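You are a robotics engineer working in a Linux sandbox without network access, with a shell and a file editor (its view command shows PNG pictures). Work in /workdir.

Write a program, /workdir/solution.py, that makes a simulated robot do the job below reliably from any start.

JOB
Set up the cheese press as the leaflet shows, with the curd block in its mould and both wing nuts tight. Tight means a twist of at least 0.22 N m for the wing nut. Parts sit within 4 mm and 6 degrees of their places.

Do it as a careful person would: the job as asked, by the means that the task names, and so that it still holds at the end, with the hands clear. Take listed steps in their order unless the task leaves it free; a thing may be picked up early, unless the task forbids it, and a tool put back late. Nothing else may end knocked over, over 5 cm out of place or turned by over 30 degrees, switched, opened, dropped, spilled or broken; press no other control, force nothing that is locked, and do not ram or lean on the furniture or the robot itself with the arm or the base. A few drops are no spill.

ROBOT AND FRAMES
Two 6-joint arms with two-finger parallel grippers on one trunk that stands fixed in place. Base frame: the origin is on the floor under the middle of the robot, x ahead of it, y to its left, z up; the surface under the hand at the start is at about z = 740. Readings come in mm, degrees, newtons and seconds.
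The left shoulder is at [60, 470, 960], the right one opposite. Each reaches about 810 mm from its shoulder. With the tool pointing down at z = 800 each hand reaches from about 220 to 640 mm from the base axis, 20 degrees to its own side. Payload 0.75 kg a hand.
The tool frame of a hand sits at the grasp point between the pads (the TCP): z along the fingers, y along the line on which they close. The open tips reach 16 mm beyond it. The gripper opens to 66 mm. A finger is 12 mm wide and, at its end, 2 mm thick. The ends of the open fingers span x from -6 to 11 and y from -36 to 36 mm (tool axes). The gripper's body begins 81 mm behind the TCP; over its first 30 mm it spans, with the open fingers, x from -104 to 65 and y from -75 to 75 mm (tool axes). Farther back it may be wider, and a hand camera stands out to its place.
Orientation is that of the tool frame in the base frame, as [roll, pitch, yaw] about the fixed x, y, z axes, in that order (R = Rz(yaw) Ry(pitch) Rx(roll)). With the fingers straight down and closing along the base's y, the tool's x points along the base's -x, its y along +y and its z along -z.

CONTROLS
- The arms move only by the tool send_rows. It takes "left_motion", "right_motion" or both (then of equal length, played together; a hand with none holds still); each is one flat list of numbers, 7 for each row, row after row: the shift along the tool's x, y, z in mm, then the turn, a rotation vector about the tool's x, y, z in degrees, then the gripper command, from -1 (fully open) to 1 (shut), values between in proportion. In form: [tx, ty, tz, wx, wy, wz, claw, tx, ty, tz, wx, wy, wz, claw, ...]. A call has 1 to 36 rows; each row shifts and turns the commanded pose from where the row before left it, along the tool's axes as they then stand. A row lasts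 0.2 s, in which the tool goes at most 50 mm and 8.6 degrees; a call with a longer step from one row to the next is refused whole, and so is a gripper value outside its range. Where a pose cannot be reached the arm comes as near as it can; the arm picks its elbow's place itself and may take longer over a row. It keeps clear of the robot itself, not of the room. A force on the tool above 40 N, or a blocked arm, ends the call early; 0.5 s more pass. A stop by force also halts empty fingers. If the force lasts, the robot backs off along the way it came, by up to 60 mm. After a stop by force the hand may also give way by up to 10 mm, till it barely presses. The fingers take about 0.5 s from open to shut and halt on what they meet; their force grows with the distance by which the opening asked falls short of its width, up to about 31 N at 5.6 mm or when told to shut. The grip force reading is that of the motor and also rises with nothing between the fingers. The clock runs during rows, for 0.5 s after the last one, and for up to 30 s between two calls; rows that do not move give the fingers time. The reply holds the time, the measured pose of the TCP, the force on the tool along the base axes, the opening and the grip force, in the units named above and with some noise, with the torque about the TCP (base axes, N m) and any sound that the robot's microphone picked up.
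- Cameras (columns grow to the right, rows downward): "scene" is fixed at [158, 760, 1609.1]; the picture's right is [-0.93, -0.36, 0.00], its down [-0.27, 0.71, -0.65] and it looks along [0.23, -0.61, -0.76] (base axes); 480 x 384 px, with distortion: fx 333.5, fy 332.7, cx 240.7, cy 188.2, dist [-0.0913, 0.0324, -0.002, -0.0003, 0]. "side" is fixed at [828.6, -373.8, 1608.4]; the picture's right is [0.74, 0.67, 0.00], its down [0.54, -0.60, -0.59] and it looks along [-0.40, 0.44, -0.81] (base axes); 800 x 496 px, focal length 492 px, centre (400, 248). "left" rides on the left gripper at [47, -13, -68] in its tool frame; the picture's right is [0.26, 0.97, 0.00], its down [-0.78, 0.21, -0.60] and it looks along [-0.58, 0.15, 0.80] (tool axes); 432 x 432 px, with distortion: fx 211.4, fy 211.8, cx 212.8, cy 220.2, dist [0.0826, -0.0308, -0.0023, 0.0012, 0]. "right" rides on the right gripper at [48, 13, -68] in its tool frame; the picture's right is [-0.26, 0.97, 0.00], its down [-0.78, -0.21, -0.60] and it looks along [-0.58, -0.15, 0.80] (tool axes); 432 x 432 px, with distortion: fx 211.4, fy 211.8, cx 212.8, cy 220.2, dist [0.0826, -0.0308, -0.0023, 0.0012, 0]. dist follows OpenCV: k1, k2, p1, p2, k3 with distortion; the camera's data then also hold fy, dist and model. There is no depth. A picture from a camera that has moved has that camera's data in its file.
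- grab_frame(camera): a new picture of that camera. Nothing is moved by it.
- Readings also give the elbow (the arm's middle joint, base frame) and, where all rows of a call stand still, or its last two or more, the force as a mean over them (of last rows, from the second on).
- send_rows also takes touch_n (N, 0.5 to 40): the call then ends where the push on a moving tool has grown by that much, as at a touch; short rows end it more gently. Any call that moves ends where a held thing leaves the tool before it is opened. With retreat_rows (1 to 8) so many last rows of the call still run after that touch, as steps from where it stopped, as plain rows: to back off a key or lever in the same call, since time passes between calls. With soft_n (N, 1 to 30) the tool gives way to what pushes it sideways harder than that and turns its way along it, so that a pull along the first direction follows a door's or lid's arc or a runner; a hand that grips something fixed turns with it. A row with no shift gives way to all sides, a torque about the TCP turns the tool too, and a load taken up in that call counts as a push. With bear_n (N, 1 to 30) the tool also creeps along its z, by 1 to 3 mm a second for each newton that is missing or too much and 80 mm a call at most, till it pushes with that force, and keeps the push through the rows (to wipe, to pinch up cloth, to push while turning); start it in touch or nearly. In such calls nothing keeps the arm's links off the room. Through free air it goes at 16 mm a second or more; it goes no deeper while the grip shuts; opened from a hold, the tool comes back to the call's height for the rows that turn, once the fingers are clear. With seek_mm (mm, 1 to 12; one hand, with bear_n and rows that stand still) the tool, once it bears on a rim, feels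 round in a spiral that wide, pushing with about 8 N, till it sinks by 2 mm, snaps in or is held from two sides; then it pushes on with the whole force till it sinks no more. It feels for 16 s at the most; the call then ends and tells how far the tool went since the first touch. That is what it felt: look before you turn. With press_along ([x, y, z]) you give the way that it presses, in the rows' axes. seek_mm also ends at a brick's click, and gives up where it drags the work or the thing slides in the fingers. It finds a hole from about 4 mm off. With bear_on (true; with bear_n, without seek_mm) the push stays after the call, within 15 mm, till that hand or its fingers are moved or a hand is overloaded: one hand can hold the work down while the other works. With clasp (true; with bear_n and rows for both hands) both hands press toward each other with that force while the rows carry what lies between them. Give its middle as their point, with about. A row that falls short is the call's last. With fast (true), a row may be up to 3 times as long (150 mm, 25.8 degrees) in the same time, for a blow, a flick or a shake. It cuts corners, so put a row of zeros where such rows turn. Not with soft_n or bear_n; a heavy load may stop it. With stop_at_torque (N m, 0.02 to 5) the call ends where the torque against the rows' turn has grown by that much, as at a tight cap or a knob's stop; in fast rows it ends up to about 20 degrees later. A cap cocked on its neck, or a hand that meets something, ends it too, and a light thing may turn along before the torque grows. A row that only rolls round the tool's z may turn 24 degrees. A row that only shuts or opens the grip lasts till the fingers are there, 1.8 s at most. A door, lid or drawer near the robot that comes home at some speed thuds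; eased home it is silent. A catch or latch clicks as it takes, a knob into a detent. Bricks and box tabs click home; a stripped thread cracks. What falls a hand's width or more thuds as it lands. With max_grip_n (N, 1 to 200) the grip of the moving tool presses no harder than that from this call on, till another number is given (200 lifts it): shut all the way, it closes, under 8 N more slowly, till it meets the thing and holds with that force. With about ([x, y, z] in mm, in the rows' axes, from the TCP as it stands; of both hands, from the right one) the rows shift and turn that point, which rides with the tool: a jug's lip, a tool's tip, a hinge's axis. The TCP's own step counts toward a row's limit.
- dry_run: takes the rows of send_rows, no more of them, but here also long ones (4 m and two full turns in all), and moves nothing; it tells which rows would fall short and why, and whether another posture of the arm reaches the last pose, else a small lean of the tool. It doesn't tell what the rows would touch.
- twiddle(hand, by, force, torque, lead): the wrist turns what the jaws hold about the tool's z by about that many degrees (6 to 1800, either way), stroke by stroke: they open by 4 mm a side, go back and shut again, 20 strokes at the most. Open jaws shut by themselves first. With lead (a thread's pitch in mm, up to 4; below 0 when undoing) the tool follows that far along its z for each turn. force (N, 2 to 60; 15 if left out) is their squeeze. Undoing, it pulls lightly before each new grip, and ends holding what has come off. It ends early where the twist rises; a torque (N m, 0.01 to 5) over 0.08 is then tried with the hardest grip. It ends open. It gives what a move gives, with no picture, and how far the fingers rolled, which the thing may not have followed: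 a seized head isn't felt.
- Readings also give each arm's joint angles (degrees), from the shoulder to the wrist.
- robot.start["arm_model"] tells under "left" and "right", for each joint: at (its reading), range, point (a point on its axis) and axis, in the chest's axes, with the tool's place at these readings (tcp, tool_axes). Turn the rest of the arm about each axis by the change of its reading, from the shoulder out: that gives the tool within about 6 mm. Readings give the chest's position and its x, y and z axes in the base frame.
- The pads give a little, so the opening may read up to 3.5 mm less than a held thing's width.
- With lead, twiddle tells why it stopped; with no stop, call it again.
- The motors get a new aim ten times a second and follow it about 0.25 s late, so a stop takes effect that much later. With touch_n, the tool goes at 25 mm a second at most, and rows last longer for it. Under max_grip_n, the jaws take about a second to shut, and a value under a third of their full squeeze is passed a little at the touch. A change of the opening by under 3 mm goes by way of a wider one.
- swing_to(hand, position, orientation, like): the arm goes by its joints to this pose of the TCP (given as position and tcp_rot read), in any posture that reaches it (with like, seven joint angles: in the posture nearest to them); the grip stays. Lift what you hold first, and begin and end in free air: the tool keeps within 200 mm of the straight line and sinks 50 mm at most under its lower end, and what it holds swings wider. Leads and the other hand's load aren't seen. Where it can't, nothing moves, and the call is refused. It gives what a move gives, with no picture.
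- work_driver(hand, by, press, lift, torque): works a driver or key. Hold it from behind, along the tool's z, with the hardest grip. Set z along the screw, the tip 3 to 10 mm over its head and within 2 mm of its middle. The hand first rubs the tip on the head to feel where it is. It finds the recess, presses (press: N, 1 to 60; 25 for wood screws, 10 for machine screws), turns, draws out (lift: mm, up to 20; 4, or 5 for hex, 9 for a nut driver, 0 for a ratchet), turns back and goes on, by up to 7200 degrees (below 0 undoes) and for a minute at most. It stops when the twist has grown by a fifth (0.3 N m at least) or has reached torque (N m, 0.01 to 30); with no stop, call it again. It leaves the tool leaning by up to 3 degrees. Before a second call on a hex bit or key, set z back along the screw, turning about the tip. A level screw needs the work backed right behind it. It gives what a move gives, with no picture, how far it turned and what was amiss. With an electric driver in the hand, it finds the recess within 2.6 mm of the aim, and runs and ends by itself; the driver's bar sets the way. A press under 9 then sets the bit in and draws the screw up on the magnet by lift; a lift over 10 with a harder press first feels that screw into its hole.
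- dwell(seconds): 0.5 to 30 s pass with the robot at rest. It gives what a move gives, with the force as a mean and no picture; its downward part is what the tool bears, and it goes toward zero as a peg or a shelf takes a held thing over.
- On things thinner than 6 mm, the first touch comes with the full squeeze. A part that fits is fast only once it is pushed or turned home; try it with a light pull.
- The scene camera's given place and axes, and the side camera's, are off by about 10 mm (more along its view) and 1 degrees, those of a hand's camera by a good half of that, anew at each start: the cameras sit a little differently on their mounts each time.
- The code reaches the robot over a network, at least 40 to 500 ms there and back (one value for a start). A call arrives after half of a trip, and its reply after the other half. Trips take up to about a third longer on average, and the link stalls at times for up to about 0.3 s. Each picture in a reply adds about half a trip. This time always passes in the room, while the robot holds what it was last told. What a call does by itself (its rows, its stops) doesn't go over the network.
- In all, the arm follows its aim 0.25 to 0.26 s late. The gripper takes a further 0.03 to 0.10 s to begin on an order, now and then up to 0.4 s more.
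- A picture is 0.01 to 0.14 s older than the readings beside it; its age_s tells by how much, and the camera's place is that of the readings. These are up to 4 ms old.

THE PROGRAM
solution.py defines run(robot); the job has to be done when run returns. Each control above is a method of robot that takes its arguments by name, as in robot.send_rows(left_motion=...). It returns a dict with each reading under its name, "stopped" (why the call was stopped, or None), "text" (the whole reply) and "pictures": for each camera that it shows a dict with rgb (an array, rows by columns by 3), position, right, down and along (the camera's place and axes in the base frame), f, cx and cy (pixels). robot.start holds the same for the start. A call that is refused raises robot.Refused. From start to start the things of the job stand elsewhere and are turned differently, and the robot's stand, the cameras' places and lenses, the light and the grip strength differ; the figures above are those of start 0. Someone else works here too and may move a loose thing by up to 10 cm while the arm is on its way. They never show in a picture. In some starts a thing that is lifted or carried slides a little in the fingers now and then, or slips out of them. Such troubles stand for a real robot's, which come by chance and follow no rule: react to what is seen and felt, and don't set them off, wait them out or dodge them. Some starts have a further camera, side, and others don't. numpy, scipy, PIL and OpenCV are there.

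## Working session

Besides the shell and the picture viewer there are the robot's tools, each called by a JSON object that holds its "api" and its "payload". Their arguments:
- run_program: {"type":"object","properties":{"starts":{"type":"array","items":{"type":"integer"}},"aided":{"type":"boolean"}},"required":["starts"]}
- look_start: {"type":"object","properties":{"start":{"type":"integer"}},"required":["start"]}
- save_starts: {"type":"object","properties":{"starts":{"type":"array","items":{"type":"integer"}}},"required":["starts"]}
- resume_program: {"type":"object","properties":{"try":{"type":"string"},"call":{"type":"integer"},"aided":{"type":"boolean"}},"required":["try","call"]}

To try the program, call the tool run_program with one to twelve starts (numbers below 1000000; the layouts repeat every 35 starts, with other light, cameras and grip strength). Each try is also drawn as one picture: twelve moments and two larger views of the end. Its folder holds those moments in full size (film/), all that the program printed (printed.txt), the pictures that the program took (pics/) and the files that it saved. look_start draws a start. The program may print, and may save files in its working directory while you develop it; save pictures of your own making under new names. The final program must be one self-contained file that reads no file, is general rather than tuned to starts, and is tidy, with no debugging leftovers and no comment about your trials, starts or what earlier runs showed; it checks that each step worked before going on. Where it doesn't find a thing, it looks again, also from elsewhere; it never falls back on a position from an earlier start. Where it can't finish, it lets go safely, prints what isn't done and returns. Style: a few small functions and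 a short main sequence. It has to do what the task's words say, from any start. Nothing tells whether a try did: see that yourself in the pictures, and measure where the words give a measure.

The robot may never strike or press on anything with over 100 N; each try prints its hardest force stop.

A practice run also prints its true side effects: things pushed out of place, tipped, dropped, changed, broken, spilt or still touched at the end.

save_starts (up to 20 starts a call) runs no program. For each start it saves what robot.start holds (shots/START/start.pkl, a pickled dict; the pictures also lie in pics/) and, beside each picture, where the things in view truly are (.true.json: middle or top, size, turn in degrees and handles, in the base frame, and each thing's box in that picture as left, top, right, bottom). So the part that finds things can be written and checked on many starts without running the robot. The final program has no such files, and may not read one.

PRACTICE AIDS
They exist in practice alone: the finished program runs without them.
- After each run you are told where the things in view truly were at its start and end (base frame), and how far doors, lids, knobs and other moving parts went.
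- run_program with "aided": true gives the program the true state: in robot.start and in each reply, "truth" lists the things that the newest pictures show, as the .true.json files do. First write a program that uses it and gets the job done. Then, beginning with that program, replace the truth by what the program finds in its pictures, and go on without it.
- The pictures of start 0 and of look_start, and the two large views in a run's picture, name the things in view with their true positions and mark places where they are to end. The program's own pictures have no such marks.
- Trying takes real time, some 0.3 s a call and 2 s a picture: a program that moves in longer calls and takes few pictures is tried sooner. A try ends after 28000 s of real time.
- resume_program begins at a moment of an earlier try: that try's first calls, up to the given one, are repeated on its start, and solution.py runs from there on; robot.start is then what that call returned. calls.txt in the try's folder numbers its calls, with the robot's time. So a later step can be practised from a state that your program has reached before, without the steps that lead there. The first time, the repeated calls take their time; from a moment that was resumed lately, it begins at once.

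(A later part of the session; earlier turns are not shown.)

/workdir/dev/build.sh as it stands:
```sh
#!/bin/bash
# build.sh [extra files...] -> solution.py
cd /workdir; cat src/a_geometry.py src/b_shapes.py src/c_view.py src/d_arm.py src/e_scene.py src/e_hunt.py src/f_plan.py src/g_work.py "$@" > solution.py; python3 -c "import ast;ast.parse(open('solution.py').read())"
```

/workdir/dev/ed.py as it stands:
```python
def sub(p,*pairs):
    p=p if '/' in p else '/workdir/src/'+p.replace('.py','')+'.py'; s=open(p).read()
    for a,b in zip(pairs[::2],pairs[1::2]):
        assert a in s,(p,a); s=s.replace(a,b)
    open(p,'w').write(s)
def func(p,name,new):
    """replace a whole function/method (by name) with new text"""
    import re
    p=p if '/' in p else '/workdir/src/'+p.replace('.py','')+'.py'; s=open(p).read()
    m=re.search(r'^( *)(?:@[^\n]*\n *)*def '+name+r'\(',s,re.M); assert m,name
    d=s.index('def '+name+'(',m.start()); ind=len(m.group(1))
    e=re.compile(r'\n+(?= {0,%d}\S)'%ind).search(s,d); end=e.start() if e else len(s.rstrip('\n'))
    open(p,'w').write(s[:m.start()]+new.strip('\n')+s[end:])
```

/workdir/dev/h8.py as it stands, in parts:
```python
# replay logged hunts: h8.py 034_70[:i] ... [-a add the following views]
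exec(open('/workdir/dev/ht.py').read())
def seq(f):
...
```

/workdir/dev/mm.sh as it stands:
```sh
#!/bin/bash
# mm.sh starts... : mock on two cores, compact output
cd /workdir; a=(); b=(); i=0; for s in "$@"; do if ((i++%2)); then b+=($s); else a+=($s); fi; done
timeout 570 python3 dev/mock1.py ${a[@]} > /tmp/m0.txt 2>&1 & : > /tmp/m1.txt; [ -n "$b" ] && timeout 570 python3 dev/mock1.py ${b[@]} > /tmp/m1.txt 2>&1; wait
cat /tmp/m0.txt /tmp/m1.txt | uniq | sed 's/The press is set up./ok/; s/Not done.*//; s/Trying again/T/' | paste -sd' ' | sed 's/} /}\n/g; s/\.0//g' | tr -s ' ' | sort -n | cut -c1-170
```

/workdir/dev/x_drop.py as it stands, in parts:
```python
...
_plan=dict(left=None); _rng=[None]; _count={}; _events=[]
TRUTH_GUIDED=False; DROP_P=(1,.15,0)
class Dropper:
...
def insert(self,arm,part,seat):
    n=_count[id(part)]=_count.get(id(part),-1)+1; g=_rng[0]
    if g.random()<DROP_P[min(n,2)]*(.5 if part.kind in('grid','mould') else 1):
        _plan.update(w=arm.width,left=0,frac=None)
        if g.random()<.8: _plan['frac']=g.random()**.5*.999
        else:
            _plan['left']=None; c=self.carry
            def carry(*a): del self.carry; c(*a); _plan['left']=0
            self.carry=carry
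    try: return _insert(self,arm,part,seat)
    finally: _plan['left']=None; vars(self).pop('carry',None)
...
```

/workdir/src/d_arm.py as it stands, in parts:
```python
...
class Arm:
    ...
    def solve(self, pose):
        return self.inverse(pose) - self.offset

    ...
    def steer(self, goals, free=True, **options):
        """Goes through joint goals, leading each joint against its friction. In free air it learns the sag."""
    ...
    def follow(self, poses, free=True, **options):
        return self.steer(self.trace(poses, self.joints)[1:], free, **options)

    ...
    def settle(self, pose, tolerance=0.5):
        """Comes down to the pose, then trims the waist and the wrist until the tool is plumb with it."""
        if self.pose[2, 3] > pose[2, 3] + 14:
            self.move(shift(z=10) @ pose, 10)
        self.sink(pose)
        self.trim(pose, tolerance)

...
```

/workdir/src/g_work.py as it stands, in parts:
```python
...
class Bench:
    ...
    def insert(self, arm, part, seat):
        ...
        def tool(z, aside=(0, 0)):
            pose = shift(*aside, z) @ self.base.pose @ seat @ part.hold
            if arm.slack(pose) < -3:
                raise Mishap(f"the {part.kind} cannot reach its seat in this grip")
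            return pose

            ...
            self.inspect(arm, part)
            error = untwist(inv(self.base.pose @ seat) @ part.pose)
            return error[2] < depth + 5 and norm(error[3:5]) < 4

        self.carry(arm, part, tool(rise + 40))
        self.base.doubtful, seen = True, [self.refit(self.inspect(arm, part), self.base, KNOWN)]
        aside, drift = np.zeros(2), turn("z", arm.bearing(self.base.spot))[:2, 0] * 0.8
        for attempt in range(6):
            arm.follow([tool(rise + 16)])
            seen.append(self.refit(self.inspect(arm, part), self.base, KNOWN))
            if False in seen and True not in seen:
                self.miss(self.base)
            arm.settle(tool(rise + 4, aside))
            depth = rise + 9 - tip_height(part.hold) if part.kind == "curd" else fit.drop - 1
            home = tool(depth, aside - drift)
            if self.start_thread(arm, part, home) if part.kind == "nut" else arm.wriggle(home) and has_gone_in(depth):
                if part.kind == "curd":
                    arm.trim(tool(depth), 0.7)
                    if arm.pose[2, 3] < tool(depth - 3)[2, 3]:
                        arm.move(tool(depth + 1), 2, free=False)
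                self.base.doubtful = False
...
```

```bash
cd /workdir; python3 - <<'EOF'
import sys; sys.path.insert(0,'/workdir/dev')
from ed import *
sub('g_work',"            arm.follow([tool(rise + 16)])\n","            arm.steer([arm.solve(tool(rise + 16))])\n",
"arm.settle(tool(rise + 4, aside))","arm.settle(tool(rise + (8 if part.kind == \"curd\" else 4), aside))")
sub('/workdir/dev/x_drop.py',"(.5 if part.kind in('grid','mould') else 1)","dict(grid=.3,mould=.3,curd=.5,block=.6,bar=.5).get(part.kind,1)","DROP_P=(1,.15,0)","DROP_P=(1,0,0)")
EOF
dev/build.sh; dev/mm.sh 13 16; dev/build.sh dev/x_common.py dev/x_drop.py
```

```text
13 ok calls 587 sim 792 cpu 28 picks 13 tows 2 pulls 0 {}
16 ok calls 651 sim 878 cpu 34 picks 14 tows 2 pulls 1 {'curd hits grid': 37}
```

{"api": "run_program", "payload": {"starts": [83,86,87,88,91,92], "aided": true}}

```text
start 83: the program ran to its end; ended at 2064 s after 1165 calls; force stops 0; side effects: none; picture: runs/036_start83/film.png
truly, at the start (base frame, mm): press base middle [498.0, 38.0, 827.0], turned -94.0 degrees; drain grid middle [541.0, 289.0, 746.0], turned -92.0 degrees; cheese mould middle [377.0, 225.0, 765.0], turned 167.0 degrees; curd block middle [605.0, 453.0, 772.0], turned 17.0 degrees; press block middle [344.0, -20.0, 760.0], turned -141.0 degrees; cross bar middle [589.0, -257.0, 749.0], turned 91.0 degrees; spacer sleeve middle [516.0, -163.0, 750.0], turned 148.0 degrees; spacer sleeve middle [447.0, -237.0, 750.0], turned -140.0 degrees; wing nut middle [677.0, -204.0, 752.0], turned 119.0 degrees; wing nut middle [630.0, 50.0, 752.0], turned -101.0 degrees
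truly, at the end (base frame, mm): press base middle [335.0, -53.0, 827.0], turned -48.0 degrees; drain grid middle [335.0, -52.0, 781.0], turned 132.0 degrees; cheese mould middle [335.0, -54.0, 812.0], turned 132.0 degrees; curd block middle [334.0, -55.0, 807.0], turned -49.0 degrees; press block middle [334.0, -54.0, 847.0], turned -48.0 degrees; cross bar middle [335.0, -54.0, 876.0], turned -48.0 degrees; spacer sleeve middle [393.0, -119.0, 895.0], turned 152.0 degrees; spacer sleeve middle [277.0, 11.0, 895.0], turned -24.0 degrees; wing nut middle [378.0, 118.0, 748.0], turned 148.0 degrees; wing nut middle [394.0, -119.0, 923.0], turned -95.0 degrees; curd board middle [555.0, 438.0, 746.0], turned -85.0 degrees
Trying again: the part has left the fingers.
Trying again: the block does not show where it was.
Trying again: the part has left the fingers.
Trying again: the part has left the fingers.
Trying again: the part has left the fingers.
Trying again: the part has left the fingers.
Trying again: the part has left the fingers.
Trying again: the fingers do not get round the nut.
Trying again: the fingers do not get round the nut.
Trying again: the fingers do not get round the nut.
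Trying again: the fingers do not get round the nut.
Trying again: the fingers do not get round the nut.
skip ('nut', 1) Stuck(Mishap('the fingers do not get round the nut'))

start 86: the program ran to its end; ended at 1503 s after 859 calls; force stops 1, the hardest at 66 N; side effects: none; picture: runs/036_start86/film.png
truly, at the start (base frame, mm): press base middle [436.0, 149.0, 827.0], turned 177.0 degrees; drain grid middle [408.0, 326.0, 746.0], turned -173.0 degrees; cheese mould middle [641.0, 80.0, 765.0], turned 102.0 degrees; curd block middle [316.0, 344.0, 767.0], turned -45.0 degrees; press block middle [510.0, -310.0, 760.0], turned -172.0 degrees; cross bar middle [638.0, -170.0, 749.0], turned 95.0 degrees; spacer sleeve middle [507.0, -127.0, 750.0], turned -107.0 degrees; spacer sleeve middle [398.0, -330.0, 750.0], turned 134.0 degrees; wing nut middle [424.0, -65.0, 752.0], turned -140.0 degrees; wing nut middle [428.0, 11.0, 752.0], turned 11.0 degrees
truly, at the end (base frame, mm): press base middle [333.0, -60.0, 827.0], turned -53.0 degrees; drain grid middle [334.0, -60.0, 781.0], turned 126.0 degrees; cheese mould middle [333.0, -59.0, 812.0], turned -54.0 degrees; curd block middle [334.0, -58.0, 807.0], turned 126.0 degrees; press block middle [334.0, -57.0, 847.0], turned -54.0 degrees; cross bar middle [334.0, -59.0, 876.0], turned -53.0 degrees; spacer sleeve middle [281.0, 11.0, 895.0], turned 134.0 degrees; spacer sleeve middle [387.0, -130.0, 895.0], turned 149.0 degrees; wing nut middle [453.0, -224.0, 752.0], turned -139.0 degrees; wing nut middle [281.0, 11.0, 923.0], turned 126.0 degrees; curd board middle [520.0, 470.0, 746.0], turned -90.0 degrees
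Trying again: the base does not show where it was.
Trying again: the base does not show where it was.
Trying again: the part has left the fingers.
Trying again: the bar does not show where it was.
Trying again: the part has left the fingers.
Trying again: the part has left the fingers.
skip ('nut', -1) Refused('motion must be a list of 7 to 252 entries')
Trying again: the arm was held up.
Trying again: the part has left the fingers.
Trying again: the arm was held up.

start 87: the program ran to its end; ended at 1123 s after 668 calls; force stops 0; side effects: none; picture: runs/036_start87/film.png
truly, at the start (base frame, mm): press base middle [412.0, 44.0, 827.0], turned -14.0 degrees; drain grid middle [590.0, 237.0, 746.0], turned -88.0 degrees; cheese mould middle [331.0, 238.0, 765.0], turned 34.0 degrees; curd block middle [662.0, 276.0, 766.0], turned 171.0 degrees; press block middle [508.0, -158.0, 760.0], turned -26.0 degrees; cross bar middle [621.0, -57.0, 749.0], turned -89.0 degrees; spacer sleeve middle [348.0, -198.0, 750.0], turned 26.0 degrees; spacer sleeve middle [652.0, -319.0, 750.0], turned -46.0 degrees; wing nut middle [405.0, -141.0, 752.0], turned 103.0 degrees; wing nut middle [457.0, -324.0, 752.0], turned -24.0 degrees
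truly, at the end (base frame, mm): press base middle [340.0, -46.0, 827.0], turned -54.0 degrees; drain grid middle [340.0, -47.0, 781.0], turned -54.0 degrees; cheese mould middle [340.0, -46.0, 812.0], turned 126.0 degrees; curd block middle [341.0, -46.0, 807.0], turned 126.0 degrees; press block middle [339.0, -46.0, 847.0], turned -54.0 degrees; cross bar middle [340.0, -47.0, 876.0], turned 126.0 degrees; spacer sleeve middle [147.0, -429.0, 750.0], turned 158.0 degrees; spacer sleeve middle [652.0, -319.0, 750.0], turned -46.0 degrees; wing nut middle [521.0, -229.0, 748.0], turned 132.0 degrees; wing nut middle [457.0, -324.0, 752.0], turned -24.0 degrees; curd board middle [470.0, 370.0, 746.0], turned -90.0 degrees
Trying again: the part has left the fingers.
Trying again: the part has left the fingers.
Trying again: the part has left the fingers.
Trying again: the bar does not show where it was.
Trying again: the part has left the fingers.
skip ('sleeve', -1) Stuck('the sleeve is out of reach')
skip ('sleeve', 1) Stuck('the sleeve is out of reach')
skip ('nut', -1) Stuck('the sleeve is out of reach')
skip ('nut', 1) Stuck('the sleeve is out of reach')

start 88: the program ran to its end; ended at 1212 s after 656 calls; force stops 0; side effects: none; picture: runs/036_start88/film.png
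truly, at the start (base frame, mm): press base middle [407.0, -52.0, 827.0], turned -121.0 degrees; drain grid middle [651.0, 237.0, 746.0], turned 84.0 degrees; cheese mould middle [446.0, 168.0, 765.0], turned -143.0 degrees; curd block middle [641.0, 159.0, 766.0], turned 164.0 degrees; press block middle [642.0, -100.0, 760.0], turned -71.0 degrees; cross bar middle [674.0, -432.0, 749.0], turned -47.0 degrees; spacer sleeve middle [410.0, -337.0, 750.0], turned 49.0 degrees; spacer sleeve middle [300.0, -298.0, 750.0], turned -94.0 degrees; wing nut middle [367.0, -245.0, 752.0], turned 47.0 degrees; wing nut middle [478.0, -295.0, 752.0], turned 175.0 degrees; curd board middle [520.0, 320.0, 746.0], turned -90.0 degrees
truly, at the end (base frame, mm): press base middle [366.0, -29.0, 827.0], turned -37.0 degrees; drain grid middle [365.0, -29.0, 781.0], turned 143.0 degrees; cheese mould middle [366.0, -31.0, 812.0], turned -37.0 degrees; curd block middle [369.0, -31.0, 807.0], turned -37.0 degrees; press block middle [478.0, -423.0, 760.0], turned 5.0 degrees; cross bar middle [366.0, -29.0, 846.0], turned -37.0 degrees; spacer sleeve middle [410.0, -337.0, 750.0], turned 49.0 degrees; spacer sleeve middle [437.0, -81.0, 865.0], turned -149.0 degrees; wing nut middle [367.0, -245.0, 752.0], turned 47.0 degrees; wing nut middle [478.0, -295.0, 752.0], turned 175.0 degrees; curd board middle [520.0, 320.0, 746.0], turned -90.0 degrees
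Trying again: the curd has shifted in the fingers.
skip ('block',) Refused('motion must be a list of 7 to 252 entries')
Trying again: the arm was held up.
Trying again: the arm was held up.
Trying again: the part has left the fingers.
Trying again: the arm was held up.
Trying again: the part has left the fingers.
skip ('sleeve', -1) Stuck('the sleeve is out of reach')
skip ('sleeve', 1) Stuck('the sleeve is out of reach')
skip ('nut', -1) Stuck('the sleeve is out of reach')
skip ('nut', 1) Stuck('the sleeve is out of reach')

start 91: the program ran to its end; ended at 1463 s after 876 calls; force stops 0; side effects: none; picture: runs/036_start91/film.png
truly, at the start (base frame, mm): press base middle [385.0, 131.0, 827.0], turned 0.0 degrees; drain grid middle [587.0, 306.0, 746.0], turned 119.0 degrees; cheese mould middle [443.0, 327.0, 765.0], turned 169.0 degrees; curd block middle [378.0, 464.0, 772.0], turned -64.0 degrees; press block middle [287.0, -25.0, 760.0], turned 106.0 degrees; cross bar middle [622.0, -217.0, 749.0], turned -116.0 degrees; spacer sleeve middle [422.0, -114.0, 750.0], turned -158.0 degrees; spacer sleeve middle [465.0, -212.0, 750.0], turned -88.0 degrees; wing nut middle [555.0, 92.0, 752.0], turned -71.0 degrees; wing nut middle [517.0, -177.0, 752.0], turned -87.0 degrees; curd board middle [413.0, 433.0, 746.0], turned -87.0 degrees; leaflet middle [771.0, 138.0, 873.0], turned -96.0 degrees
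truly, at the end (base frame, mm): press base middle [337.0, -45.0, 827.0], turned 128.0 degrees; drain grid middle [337.0, -46.0, 781.0], turned 128.0 degrees; cheese mould middle [338.0, -46.0, 812.0], turned 128.0 degrees; curd block middle [339.0, -44.0, 807.0], turned 128.0 degrees; press block middle [339.0, -45.0, 847.0], turned 128.0 degrees; cross bar middle [338.0, -45.0, 876.0], turned 128.0 degrees; spacer sleeve middle [283.0, 24.0, 895.0], turned -13.0 degrees; spacer sleeve middle [391.0, -114.0, 895.0], turned -11.0 degrees; wing nut middle [283.0, 24.0, 923.0], turned 123.0 degrees; wing nut middle [391.0, -114.0, 923.0], turned -97.0 degrees; curd board middle [413.0, 433.0, 746.0], turned -87.0 degrees
Trying again: the part has left the fingers.
Trying again: the part has left the fingers.
Trying again: the part has left the fingers.
Trying again: the part has left the fingers.
Trying again: the part has left the fingers.
Trying again: the nut does not go in.

start 92: the program ran to its end; ended at 1261 s after 807 calls; force stops 1, the hardest at 57 N; side effects: none; picture: runs/036_start92/film.png
truly, at the start (base frame, mm): press base middle [548.0, 136.0, 827.0], turned -63.0 degrees; drain grid middle [612.0, 366.0, 746.0], turned -99.0 degrees; cheese mould middle [312.0, 266.0, 765.0], turned -82.0 degrees; curd block middle [490.0, 543.0, 767.0], turned -43.0 degrees; press block middle [329.0, -35.0, 760.0], turned 27.0 degrees; cross bar middle [626.0, -122.0, 749.0], turned -169.0 degrees; spacer sleeve middle [482.0, -205.0, 750.0], turned -115.0 degrees; spacer sleeve middle [430.0, -220.0, 750.0], turned 172.0 degrees; wing nut middle [346.0, 150.0, 752.0], turned -41.0 degrees; wing nut middle [440.0, -279.0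, 752.0], turned 126.0 degrees
truly, at the end (base frame, mm): press base middle [345.0, -44.0, 827.0], turned -51.0 degrees; drain grid middle [345.0, -43.0, 781.0], turned 129.0 degrees; cheese mould middle [345.0, -46.0, 812.0], turned -51.0 degrees; curd block middle [347.0, -47.0, 807.0], turned 129.0 degrees; press block middle [345.0, -45.0, 847.0], turned -51.0 degrees; cross bar middle [345.0, -45.0, 876.0], turned 129.0 degrees; spacer sleeve middle [290.0, 24.0, 895.0], turned -39.0 degrees; spacer sleeve middle [401.0, -113.0, 895.0], turned -89.0 degrees; wing nut middle [290.0, 24.0, 923.0], turned 136.0 degrees; wing nut middle [401.0, -113.0, 924.0], turned -96.0 degrees; curd board middle [594.0, 553.0, 746.0], turned -74.0 degrees
Trying again: the arm was held up.
Trying again: the part has left the fingers.
Trying again: the part has left the fingers.
Trying again: the part has left the fingers.
Trying again: the part has left the fingers.
Trying again: the part has left the fingers.
Trying again: the part has left the fingers.
```

```bash
cd /workdir; for s in 83 86 87 88 91 92; do echo == $s; grep -E "relocate|  at |pick |push |!!|persist|hunt" runs/036_start$s/trace.txt | awk '/sleeve/{f=1} f' | cut -c1-165 | grep -v "^.\{5\} *hunt" | head -0; grep -cE " hunt " runs/036_start$s/trace.txt; grep -E "  at " runs/036_start$s/trace.txt | cut -c1-150; done
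```

```text
== 83
42
  79    at base(355,-23,739|150 t0) [354.9 -23.8 826.8] {((498.0, 38.0, 827.0), -94.0, 0), ((357.0, -25.0, 827.0), -30.0, 0)}
 106    at base(335,-51,740|132 t0) [334.4 -51.5 827.0] {((336.0, -53.0, 827.0), -48.0, 0), ((357.0, -25.0, 827.0), -30.0, 0)}
 213    at curd(546,171,740|-15 t0) [545.8 171.5 760.0] {((548.0, 170.0, 760.0), -15.0, 0)}
 264    at block(421,-338,740|30 t0) [420.7 -337.7 760.0] {((421.0, -338.0, 760.0), -151.0, 0)}
 320    at base(334,-51,739|132 t0) [334.0 -51.2 826.6] {((336.0, -53.0, 827.0), -48.0, 0)}
 333    at bar(455,125,740|147 t0) [455.5 124.6 749.0] {((458.0, 124.0, 749.0), -33.0, 180)}
 401    at sleeve(477,-121,740|21 t0) [476.8 -120.9 750.0] {((477.0, -121.0, 750.0), 68.0, 0), ((447.0, -237.0, 750.0), -140.0, 0)}
 429    at sleeve(436,-163,740|-91 t0) [435.7 -163.2 750.0] {((477.0, -121.0, 750.0), 68.0, 0), ((436.0, -164.0, 750.0), 146.0, 0)}
 588    at nut(439,-181,740|169 t0) [439.1 -181.2 751.7] {((677.0, -204.0, 752.0), 119.0, 0), ((440.0, -181.0, 752.0), -11.0, 0)}
 697    at nut(478,24,749|176 t90) [478.9 35.4 749.0] {((394.0, -119.0, 923.0), -95.0, 0), ((481.0, 34.0, 749.0), -4.0, 90)}
 724    at nut(446,50,754|-115 t60) [436.9 54.5 747.6] {((394.0, -119.0, 923.0), -95.0, 0), ((439.0, 53.0, 748.0), 65.0, 119)}
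 767    at nut(382,124,754|145 t60) [375.8 116.1 747.6] {((394.0, -119.0, 923.0), -95.0, 0), ((377.0, 116.0, 748.0), 145.0, 119)}
 810    at nut(377,128,754|136 t60) [370.3 120.8 747.6] {((394.0, -119.0, 923.0), -95.0, 0), ((372.0, 120.0, 748.0), 136.0, 119)}
 833    at nut(377,128,754|136 t60) [370.4 120.6 747.6] {((394.0, -119.0, 923.0), -95.0, 0), ((372.0, 120.0, 748.0), 136.0, 119)}
 872    at nut(386,125,754|134 t60) [379.0 117.8 747.6] {((394.0, -119.0, 923.0), -95.0, 0), ((381.0, 117.0, 748.0), 135.0, 119)}
 890    at nut(386,125,754|135 t60) [379.2 118.0 747.6] {((394.0, -119.0, 923.0), -95.0, 0), ((381.0, 117.0, 748.0), 135.0, 119)}
 928    at nut(382,126,754|135 t60) [375.3 119.0 747.6] {((394.0, -119.0, 923.0), -95.0, 0), ((377.0, 119.0, 748.0), 135.0, 119)}
 972    at nut(379,128,754|161 t60) [375.6 118.3 747.6] {((394.0, -119.0, 923.0), -95.0, 0), ((377.0, 118.0, 748.0), 161.0, 119)}
 991    at nut(379,128,754|161 t60) [375.3 118.3 747.6] {((394.0, -119.0, 923.0), -95.0, 0), ((377.0, 118.0, 748.0), 161.0, 119)}
1031    at nut(385,127,754|152 t60) [380.2 117.8 747.6] {((394.0, -119.0, 923.0), -95.0, 0), ((382.0, 118.0, 748.0), 151.0, 119)}
1071    at nut(385,122,754|152 t60) [380.3 113.5 747.6] {((394.0, -119.0, 923.0), -95.0, 0), ((382.0, 113.0, 748.0), 151.0, 119)}
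1091    at nut(385,122,754|152 t60) [380.4 113.5 747.6] {((394.0, -119.0, 923.0), -95.0, 0), ((382.0, 113.0, 748.0), 151.0, 119)}
1110    at nut(385,122,754|152 t60) [380.2 113.5 747.6] {((394.0, -119.0, 923.0), -95.0, 0), ((382.0, 113.0, 748.0), 151.0, 119)}
1152    at nut(382,127,754|149 t60) [376.8 118.4 747.6] {((394.0, -119.0, 923.0), -95.0, 0), ((378.0, 118.0, 748.0), 148.0, 119)}
== 86
21
  67    at grid(405,327,736|7 t5) [404.8 327.8 741.8] {((408.0, 326.0, 746.0), -174.0, 0)}
 123    at base(435,152,741|-3 t1) [435.6 151.9 828.3] {((436.0, 149.0, 827.0), 177.0, 0)}
 152    at base(354,63,740|31 t1) [355.1 63.8 827.4] {((436.0, 149.0, 827.0), 177.0, 0), ((355.0, 63.0, 827.0), -150.0, 0)}
 180    at base(412,-29,741|77 t0) [411.5 -29.1 828.0] {((355.0, 63.0, 827.0), -150.0, 0), ((411.0, -33.0, 827.0), -103.0, 0)}
 208    at base(320,-58,741|120 t0) [318.9 -57.9 828.4] {((411.0, -33.0, 827.0), -103.0, 0), ((318.0, -62.0, 827.0), -60.0, 0)}
 234    at base(335,-56,740|127 t0) [334.5 -55.7 828.0] {((334.0, -60.0, 827.0), -53.0, 0), ((318.0, -62.0, 827.0), -60.0, 0)}
 287    at base(335,-56,741|127 t1) [334.4 -55.7 828.0] {((334.0, -60.0, 827.0), -53.0, 0)}
 408    at mould(333,-57,786|127 t0) [333.2 -56.9 811.4] {((334.0, -62.0, 812.0), -53.0, 0)}
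 441    at curd(395,541,740|67 t0) [395.0 540.6 760.0] {((400.0, 539.0, 760.0), 66.0, 0)}
 519    at bar(643,-166,740|95 t0) [642.9 -165.6 749.0] {((638.0, -170.0, 749.0), 95.0, 0)}
 547    at bar(584,-195,740|98 t0) [584.2 -194.5 749.0] {((581.0, -199.0, 749.0), 97.0, 0)}
 612    at sleeve(501,-144,750|62 t90) [492.0 -138.8 750.5] {((491.0, -142.0, 750.0), -119.0, 90), ((398.0, -330.0, 750.0), 134.0, 0)}
 642    at sleeve(421,-202,740|51 t0) [421.2 -202.3 750.0] {((491.0, -142.0, 750.0), -119.0, 90), ((419.0, -206.0, 750.0), 44.0, 0)}
 706    at sleeve(484,-306,740|-177 t0) [483.8 -305.6 750.0] {((386.0, -130.0, 895.0), 150.0, 0), ((482.0, -309.0, 750.0), -170.0, 0)}
 827    at nut(539,309,740|176 t0) [538.6 308.6 751.7] {((453.0, -224.0, 752.0), -139.0, 0), ((542.0, 305.0, 752.0), -5.0, 0)}
== 87
24
  75    at grid(586,241,740|93 t0) [585.9 241.4 746.0] {((590.0, 237.0, 746.0), -88.0, 0)}
 171    at base(367,24,741|-178 t0) [366.5 23.9 828.0] {((412.0, 44.0, 827.0), -14.0, 0), ((369.0, 22.0, 827.0), 1.0, 0)}
 198    at base(326,-59,740|137 t0) [326.2 -59.5 827.8] {((329.0, -63.0, 827.0), -44.0, 0), ((369.0, 22.0, 827.0), 1.0, 0)}
 227    at base(338,-42,741|126 t0) [338.7 -41.9 828.3] {((329.0, -63.0, 827.0), -44.0, 0), ((340.0, -46.0, 827.0), -54.0, 0)}
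 316    at mould(350,200,740|40 t0) [350.0 199.8 765.0] {((354.0, 199.0, 765.0), 39.0, 0)}
 362    at mould(339,-44,786|126 t0) [339.3 -44.1 810.6] {((340.0, -47.0, 812.0), 126.0, 0)}
 391    at curd(552,259,740|-20 t0) [552.3 258.8 760.0] {((557.0, 255.0, 760.0), 159.0, 0)}
 460    at block(508,-147,740|-60 t0) [508.2 -146.6 760.0] {((508.0, -151.0, 760.0), -61.0, 0)}
 506    at bar(623,-53,740|90 t0) [623.0 -52.8 749.0] {((621.0, -57.0, 749.0), -89.0, 0)}
 535    at bar(586,-82,740|-104 t0) [585.7 -82.1 749.0] {((585.0, -86.0, 749.0), -104.0, 0)}
 666    at sleeve(366,-101,781|128 t90) [373.5 -94.8 780.8] {((652.0, -319.0, 750.0), -46.0, 0), ((147.0, -429.0, 750.0), 158.0, 90)}
== 88
32
  64    at grid(656,234,740|85 t0) [655.5 234.3 746.0] {((651.0, 237.0, 746.0), 83.0, 0)}
  95    at base(311,-66,742|109 t0) [310.7 -65.4 829.2] {((407.0, -52.0, 827.0), -121.0, 0), ((307.0, -62.0, 827.0), -71.0, 0)}
 118    at base(331,-64,741|119 t0) [331.2 -63.2 828.8] {((307.0, -62.0, 827.0), -71.0, 0), ((327.0, -59.0, 827.0), -61.0, 0)}
 146    at base(340,-52,741|126 t0) [340.0 -51.7 828.9] {((336.0, -48.0, 827.0), -54.0, 0), ((327.0, -59.0, 827.0), -61.0, 0)}
 176    at grid(614,202,740|90 t0) [614.2 201.9 746.0] {((608.0, 205.0, 746.0), 89.0, 0)}
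 288    at base(340,-52,741|126 t0) [340.1 -51.9 828.4] {((336.0, -48.0, 827.0), -54.0, 0)}
 348    at block(583,-140,740|-74 t0) [582.7 -139.7 760.0] {((579.0, -139.0, 760.0), -74.0, 0)}
 408    at bar(583,-214,740|130 t0) [582.7 -213.6 749.0] {((578.0, -213.0, 749.0), -50.0, 0)}
 472    at sleeve(320,-284,740|-155 t0) [319.6 -283.9 750.0] {((315.0, -281.0, 750.0), -90.0, 0), ((410.0, -337.0, 750.0), 49.0, 0)}
 538    at sleeve(395,-121,852|-4 t0) [395.5 -121.1 861.9] {((388.0, -120.0, 865.0), 162.0, 0), ((410.0, -337.0, 750.0), 49.0, 0)}
 653    at sleeve(340,31,782|143 t90) [345.8 39.3 782.5] {((437.0, -81.0, 865.0), -149.0, 0), ((410.0, -337.0, 750.0), 49.0, 0)}
== 91
10
 120    at base(429,-36,743|67 t1) [429.0 -35.1 830.3] {((385.0, 131.0, 827.0), 0.0, 0), ((431.0, -32.0, 827.0), 67.0, 0)}
 150    at base(321,-56,741|120 t1) [319.2 -55.4 828.8] {((322.0, -54.0, 827.0), 120.0, 0), ((431.0, -32.0, 827.0), 67.0, 0)}
 177    at base(338,-51,741|128 t1) [336.7 -51.1 828.7] {((338.0, -49.0, 827.0), 129.0, 0), ((322.0, -54.0, 827.0), 120.0, 0)}
 290    at curd(461,282,740|55 t0) [461.2 282.2 760.0] {((463.0, 285.0, 760.0), -125.0, 0)}
 421    at sleeve(483,-255,750|145 t90) [477.0 -262.8 750.5] {((274.0, -218.0, 750.0), 104.0, 0), ((481.0, -261.0, 750.0), -35.0, 90)}
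 450    at sleeve(238,-228,750|59 t90) [229.1 -222.7 750.5] {((481.0, -261.0, 750.0), -35.0, 90), ((232.0, -223.0, 750.0), -121.0, 90)}
 617    at nut(467,-145,740|30 t0) [466.8 -145.3 751.7] {((470.0, -143.0, 752.0), 30.0, 0), ((300.0, 262.0, 752.0), -177.0, 0)}
 680    at base(338,-51,741|128 t1) [336.8 -51.0 828.9] {((339.0, -49.0, 827.0), 129.0, 0)}
 693    at nut(283,18,912|-111 t0) [282.8 17.5 923.2] {((394.0, -118.0, 923.0), -97.0, 0), ((284.0, 19.0, 924.0), -111.0, 0)}
 843    at base(336,-46,741|127 t1) [335.5 -46.1 828.8] {((337.0, -44.0, 827.0), 128.0, 0)}
== 92
14
 104    at base(367,25,741|-172 t1) [368.0 26.0 828.4] {((368.0, 27.0, 827.0), 8.0, 0), ((548.0, 136.0, 827.0), -63.0, 0)}
 132    at base(326,-65,741|139 t1) [325.0 -65.2 828.7] {((368.0, 27.0, 827.0), 8.0, 0), ((324.0, -65.0, 827.0), -41.0, 0)}
 161    at base(341,-45,741|126 t0) [340.9 -44.8 828.3] {((340.0, -45.0, 827.0), -54.0, 0), ((324.0, -65.0, 827.0), -41.0, 0)}
 235    at mould(284,212,740|-85 t0) [284.3 211.8 765.0] {((282.0, 213.0, 765.0), -85.0, 0)}
 256    at base(342,-45,740|126 t0) [341.2 -44.8 827.7] {((340.0, -45.0, 827.0), -54.0, 0)}
 268    at mould(320,-60,794|-55 t16) [325.8 -56.3 818.0] {((325.0, -56.0, 819.0), -55.0, 15)}
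 364    at block(341,-44,827|127 t0) [340.7 -43.9 847.1] {((340.0, -44.0, 847.0), -53.0, 0)}
 432    at base(341,-45,741|126 t1) [339.8 -45.4 828.7] {((340.0, -45.0, 827.0), -54.0, 0)}
 444    at sleeve(390,-259,750|83 t90) [380.3 -258.3 750.5] {((430.0, -220.0, 750.0), 172.0, 0), ((379.0, -259.0, 750.0), -98.0, 90)}
 472    at sleeve(427,-161,740|-103 t0) [427.0 -160.8 750.0] {((379.0, -259.0, 750.0), -98.0, 90), ((426.0, -162.0, 750.0), -142.0, 0)}
 669    at nut(429,-179,740|89 t0) [429.0 -178.9 751.7] {((419.0, 322.0, 752.0), -23.0, 0), ((429.0, -179.0, 752.0), -90.0, 0)}
 773    at nut(415,315,740|158 t0) [414.6 315.4 751.7] {((401.0, -114.0, 924.0), -95.0, 0), ((417.0, 319.0, 752.0), -23.0, 0)}
```

```bash
cd /workdir; echo == 92; awk '$1>=196 && $1<=300' runs/036_start92/trace.txt | grep -v " hunt " | cut -c1-190 | head -60; echo == 86; grep -B9 -A3 "force" runs/036_start86/trace.txt | cut -c1-190 | head -40; grep -B4 "base does not show" runs/036_start86/trace.txt | cut -c1-190
```

```text
== 92
 196    held [-0.1 -0.0 0.1 -0.1 0.2 0.1] w 56.9 q0.70 true[-3.8 1.5 75.0] y1 t1 err[-0.4 0.5 -0.1]
 196    see base [0.1 -0.4 0.5 -0.1 -0.0 0.0] q0.15 sh0.14 true[-3.8 1.5 75.0] y1 t1 err[-0.4 0.5 -0.1]
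 200    sunk [0.8 -0.9 -1.3] F [-0.3 1.5 0.6]
 207    trimmed [0.4 0.4 -5.1]
 210    sunk [0.5 -0.3 -2.2] F [1.8 -2.7 0.2]
 211    held [0.1 0.0 -0.2 -0.0 -0.2 -0.1] w 56.9 q0.71 true[0.8 -0.6 42.0] y0 t0 err[0.1 -0.2 -0.5]
 214   see base [0.5 0.4 1.8 -0.0 -0.1 -0.1] q0.59 sh0.45 
 214   CHECK grid [-0.9 0.6 -1.9 -0.6 0.0 -0.1] q0.89 sh0.71 true[0.8 -0.6 35.0] y0 t0 err[0.0 -0.1 -1.9]
 214  persist install mould
 216   see base [-0.8 0.5 -2.0 -0.0 0.2 0.1] q0.65 sh0.53 
 216   pick mould(314,265,740|98 t0) L10 c0.3 ->(341,-45,787|-54 t1)
 218    see mould [-0.2 2.3 -1.0 0.0 0.1 0.3] q0.71 sh0.83 
 221    STOP left stopped in row 4 (left hand): the force on the tool passed its limit at 57 N (the readings are from after the stop); the commanded pose is now the mea
 221    !! Mishap the arm was held up 
 221   relocate mould(311,265,739|98 t0)
 223    aligned True [-0.2 1.0 -0.1 -0.4 -0.1 0.2] [0.3 -1.1 -0.2 0.2 0.1 0.2]
 235    at mould(284,212,740|-85 t0) [284.3 211.8 765.0] {((282.0, 213.0, 765.0), -85.0, 0)}
 237   see base [0.4 -0.4 0.3 -0.0 0.1 -0.0] q0.57 sh0.54 
 237   pick mould(284,212,740|-85 t0) L10 c4.3 ->(341,-46,785|-54 t1)
 239    see mould [0.4 -3.4 -2.6 -1.3 -0.5 -0.7] q0.61 sh0.77 
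 243    sunk [-1.1 1.6 -0.1] F [0.8 -0.1 1.8]
 245   insert
 247    held [-1.2 0.5 2.0 0.3 0.2 -0.4] w 56.7 q0.68 true[2.8 0.4 94.0] y0 t1 err[-1.0 0.4 1.1]
 247    see base [-0.2 0.1 0.4 -0.0 0.0 -0.0] q0.54 sh0.22 true[2.8 0.4 94.0] y0 t1 err[-0.9 0.2 0.6]
 249    STOP left injected slip
 249    !! Mishap the part has left the fingers 
 251   relocate base(341,-46,739|126 t1)
 253    aligned True [-0.0 0.1 -0.5 0.2 0.2 -0.3] [0.2 -0.9 -0.6 -0.2 0.1 0.5]
 256    see base [0.1 -1.3 1.2 -1.0 0.2 0.0] q0.45 sh0.87 
 256    at base(342,-45,740|126 t0) [341.2 -44.8 827.7] {((340.0, -45.0, 827.0), -54.0, 0)}
 256   relocate mould(341,-44,740|-54 t0)
 268    at mould(320,-60,794|-55 t16) [325.8 -56.3 818.0] {((325.0, -56.0, 819.0), -55.0, 15)}
 270   see base [1.3 -0.4 -0.6 0.0 -0.3 0.1] q0.43 sh0.48 
 270   pick mould(320,-60,794|-55 t16) R0 c1.0 ->(341,-45,787|126 t0)
 272    see mould [0.4 -0.8 1.1 -0.7 -0.4 0.1] q0.56 sh0.90 
 275    sunk [-1.0 -0.3 0.9] F [-1.8 -3.4 -0.4]
 277   insert
 279    held [0.2 0.0 1.2 0.2 -0.3 0.0] w 56.9 q0.60 true[1.2 1.6 94.0] y1 t1 err[-1.4 -0.2 1.2]
 279    see base [0.2 -0.2 1.2 0.0 -0.1 -0.1] q0.26 sh0.27 true[1.2 1.6 94.0] y1 t1 err[-1.4 -0.0 0.0]
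 281    held [-0.0 -0.1 -0.0 -0.1 -0.0 0.0] w 56.9 q0.61 true[0.8 -0.6 76.0] y1 t0 err[-0.9 -0.3 0.3]
 281    see base [-0.8 -0.1 -0.4 -0.0 -0.0 -0.0] q0.27 sh0.15 true[0.8 -0.6 76.0] y1 t0 err[-0.1 -0.2 0.7]
 285    sunk [-0.7 -0.9 -0.5] F [-0.8 -0.3 0.4]
 287    trimmed [-0.0 0.1 -3.3]
 293    sunk [0.9 1.8 1.6] F [-3.1 -3.4 15.9]
 294    held [0.1 0.2 0.0 0.2 0.0 -0.0] w 56.9 q0.44 true[0.2 -1.4 47.0] y0 t0 err[0.3 0.5 0.5]
 298   see base [0.6 0.8 0.9 0.1 0.1 -0.0] q0.53 sh0.30 
 298   CHECK mould [0.1 -1.4 -0.1 -0.2 -0.3 0.1] q0.56 sh0.61 true[0.2 -1.4 47.0] y0 t0 err[-0.3 0.1 -0.1]
 298  persist install curd
== 86
    ~~~~~~~~~~~~~^^^^^^^^^^^^^^^^^^^^^^^^^^^^^^^^^^^^
    return self._answer()
           ~~~~~~~~~~~~^^
Refused: motion must be a list of 7 to 252 entries

 757  persist install nut 1
 758   STOP right stopped in row 10 (right hand): the force on the tool passed its limit at 66 N (the readings are from after the stop); the commanded pose is now the m
 759   put_down
 768    sunk [2.3 -1.0 0.0] F [-1.4 -0.7 3.4]
 772    see nut [1.9 -1.6 -0.3 -0.5 -0.1 8.8] q0.65 sh1.00 
 113    sunk [1.3 0.8 1.0] F [-6.3 0.7 12.8]
 117    see nut [-0.0 -0.8 -0.1 0.0 0.0 0.1] q0.34 sh1.00 
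 117   tow L c6.5 ->(382,-29,740|-84 t0)
 119    see base [-1.3 -0.1 -0.4 -0.2 -0.2 0.5] q0.21 sh0.10 
 119    !! Mishap the base does not show where it was 
--
 269    see base [-0.1 0.0 -0.3 -0.0 -0.1 -0.0] q0.13 sh0.10 true[2.4 3.2 96.0] y0 t1 err[-0.2 -0.1 -1.6]
 271    held [-0.1 -0.0 0.1 -0.1 0.0 -0.0] w 56.7 q0.71 true[2.6 1.8 74.0] y-1 t1 err[-1.1 -0.3 -1.8]
 271    see base [0.0 0.1 -0.1 0.0 0.0 0.1] q0.20 sh0.16 true[2.6 1.8 74.0] y-1 t1 err[-1.1 -0.3 -1.8]
 271    MISS [([334.0, -60.0, 827.0], -53.0, 0)]
 271    !! Mishap the base does not show where it was 
```

```bash
cd /workdir; echo == 83; awk '$1>=680 && $1<=935' runs/036_start83/trace.txt | grep -v " hunt \|  at \|relocate\|aligned" | cut -c1-190 | head -60; echo == 88;  awk '$1>=505 && $1<=655' runs/036_start88/trace.txt | cut -c1-190 | head -60
```

```text
== 83
 680    STOP right injected slip
 680    !! Mishap the part has left the fingers 
 697   push nut(478,24,749|176 t90)
 699    see nut [-0.6 1.6 0.5 0.3 0.6 0.1] q0.89 sh0.39 
 709    sunk [0.8 2.5 -0.7] F [-2.4 2.9 1.5]
 724   pick nut(446,50,754|-115 t60) L100 c15.4 ->(390,140,740|-45 t0)
 726    see nut [-0.0 0.8 -0.6 1.0 -0.3 2.5] q0.65 sh1.00 
 732    sunk [0.2 -2.8 4.0] F [-9.6 8.8 14.6]
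 740   put_down
 750    sunk [1.8 -3.2 2.3] F [-8.5 4.7 16.0]
 767   pick nut(382,124,754|145 t60) L100 c14.8 ->(390,140,740|-45 t0)
 769    see nut [-1.0 -1.0 -1.6 2.1 0.1 -0.9] q0.70 sh1.00 
 774    sunk [1.3 -2.8 4.4] F [-8.8 7.0 16.1]
 782   put_down
 793    sunk [-1.4 -1.0 0.8] F [-6.5 2.6 6.9]
 810   pick nut(377,128,754|136 t60) L100 c14.8 ->(390,140,740|-45 t0)
 812    see nut [-0.8 -0.7 -1.4 2.5 0.3 -0.6] q0.70 sh1.00 
 821    sunk [-1.3 0.3 4.6] F [-9.4 9.2 17.3]
 821    !! Mishap the fingers do not get round the nut 
 833   pick nut(377,128,754|136 t60) L100 c18.8 ->(390,140,740|-45 t0)
 835    see nut [-1.1 -1.1 -1.3 1.4 0.1 0.2] q0.68 sh1.00 
 840    sunk [0.6 -1.3 4.1] F [-11.1 9.8 21.4]
 843   put_down
 855    sunk [1.9 -4.0 0.9] F [-7.5 2.6 13.2]
 872   pick nut(386,125,754|134 t60) L100 c14.8 ->(390,140,740|-45 t0)
 874    see nut [-0.7 -1.1 -1.3 1.4 0.6 -2.4] q0.69 sh1.00 
 878    sunk [-1.5 -3.4 4.9] F [-7.5 5.0 17.8]
 878    !! Mishap the fingers do not get round the nut 
 890   pick nut(386,125,754|135 t60) L100 c18.8 ->(390,140,740|-45 t0)
 892    see nut [-0.7 -0.3 -1.2 1.9 -0.1 0.1] q0.65 sh1.00 
 897    sunk [-0.4 -1.0 3.9] F [-8.5 9.3 17.2]
 900   put_down
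 911    sunk [-0.4 -4.0 1.0] F [-5.4 2.1 11.9]
 928   pick nut(382,126,754|135 t60) L100 c14.8 ->(390,140,740|-45 t0)
 930    see nut [-0.7 -1.4 -1.5 1.3 -0.0 0.3] q0.69 sh1.00 
== 88
 508    hunt [504, 506, 508] 0.40(278,-97,786|-54 t84) 0.31(278,-98,786|-53 t90) 0.29(384,-130,888|118 t0)
 514    hunt [504, 506, 508, 510, 512, 514] 0.33(392,-121,852|110 t0) 0.28(395,-119,871|-44 t0) 0.27(392,-120,852|110 t2)
 520    hunt [516, 518, 520] 0.26(370,-133,888|132 t37) 0.18(366,-137,889|136 t0) 0.15(370,-135,880|132 t0)
 526    hunt [522, 524, 526] 0.26(389,-128,886|153 t0) 0.22(391,-124,888|154 t20) 0.18(391,-122,884|126 t0)
 532    hunt [528, 530, 532] 0.35(399,-117,847|-117 t0) 0.32(402,-113,844|-72 t0) 0.29(856,666,750|-176 t90)
 538    hunt [528, 530, 532, 534, 536, 538] 0.51(395,-121,872|-4 t0) 0.46(390,-129,862|150 t90) 0.45(395,-121,872|-4 t1)
 538    at sleeve(395,-121,852|-4 t0) [395.5 -121.1 861.9] {((388.0, -120.0, 865.0), 162.0, 0), ((410.0, -337.0, 750.0), 49.0, 0)}
 538   push sleeve(395,-121,852|-4 t0)
 540    see sleeve [-4.1 -9.7 -0.1 0.0 -0.0 0.2] q0.23 sh0.18 
 550    sunk [1.9 -0.5 0.8] F [-0.4 0.7 1.3]
 554   relocate sleeve(423,-96,852|-4 t0)
 560    hunt [556, 558, 560] 0.23(421,-74,798|74 t0) 0.20(434,-36,750|37 t90) 0.19(444,-51,750|51 t90)
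 566    hunt [556, 558, 560, 562, 564, 566] 0.28(408,-91,785|-36 t90) 0.26(420,-75,783|142 t90) 0.23(409,-90,783|10 t79)
 572    hunt [568, 570, 572] 0.33(447,24,760|-41 t0) 0.30(446,15,750|177 t90) 0.17(386,-128,919|124 t0)
 579    hunt [568, 570, 572, 575, 577, 579] 0.19(392,-509,740|-134 t0) 0.12(387,-128,920|124 t0) 0.11(395,-488,740|-134 t0)
 586    hunt [582, 584, 586] 0.34(323,-83,823|56 t90) 0.28(320,-83,831|62 t90) 0.28(315,-77,829|85 t57)
 592    hunt [582, 584, 586, 588, 590, 592] 0.23(321,-85,834|56 t90) 0.22(311,-80,832|88 t61) 0.22(325,-84,824|57 t90)
 598    hunt [594, 596, 598] 0.37(376,-147,900|147 t52) 0.22(388,-107,797|-148 t64) 0.18(367,-93,801|-127 t90)
 604    hunt [594, 596, 598, 600, 602, 604] 0.35(377,-94,787|53 t90) 0.29(386,-105,798|-144 t61) 0.28(389,-106,794|-140 t90)
 610    hunt [606, 608, 610] 0.34(432,-57,774|24 t0) 0.34(439,-47,763|50 t0) 0.31(440,-44,762|64 t5)
 616    hunt [606, 608, 610, 612, 614, 616] 0.18(449,-30,760|-31 t0) 0.18(450,-30,760|-2 t0) 0.14(449,-40,750|-29 t90)
 622    hunt [618, 620, 622] 0.15(447,-15,750|-73 t90) 0.12(453,-15,750|-82 t90) 0.11(428,-18,750|131 t90)
 628    hunt [624, 626, 628] 0.11(418,-327,780|19 t0) 0.06(415,-336,760|-149 t0) -0.01(289,20,887|126 t0)
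 634    hunt [630, 632, 634] 0.11(414,-339,760|175 t0) 0.08(414,-339,760|0 t0) -0.00(289,20,887|126 t0)
 640    hunt [636, 638, 640] 0.05(187,-473,789|-180 t90) 0.05(187,-490,788|-23 t0) -0.00(401,-124,915|113 t90)
 647    hunt [643, 645, 647] 0.36(344,44,794|57 t29) 0.30(340,46,790|58 t72) 0.29(373,22,786|53 t90)
 653    hunt [643, 645, 647, 649, 651, 653] 0.41(340,31,782|143 t90) 0.38(338,46,786|53 t87) 0.28(337,49,790|53 t90)
 653    at sleeve(340,31,782|143 t90) [345.8 39.3 782.5] {((437.0, -81.0, 865.0), -149.0, 0), ((410.0, -337.0, 750.0), 49.0, 0)}
 653   push sleeve(340,31,782|143 t90)
 653    !! Stuck the sleeve is out of reach 
 653  persist install sleeve 1
 653   push sleeve(340,31,782|143 t90)
 653    !! Stuck the sleeve is out of reach 
 653  persist install nut -1
 653   push sleeve(340,31,782|143 t90)
 653    !! Stuck the sleeve is out of reach 
 653  persist install nut 1
 653   push sleeve(340,31,782|143 t90)
 653    !! Stuck the sleeve is out of reach 
 653  withdraw
 655  cpu 243
```

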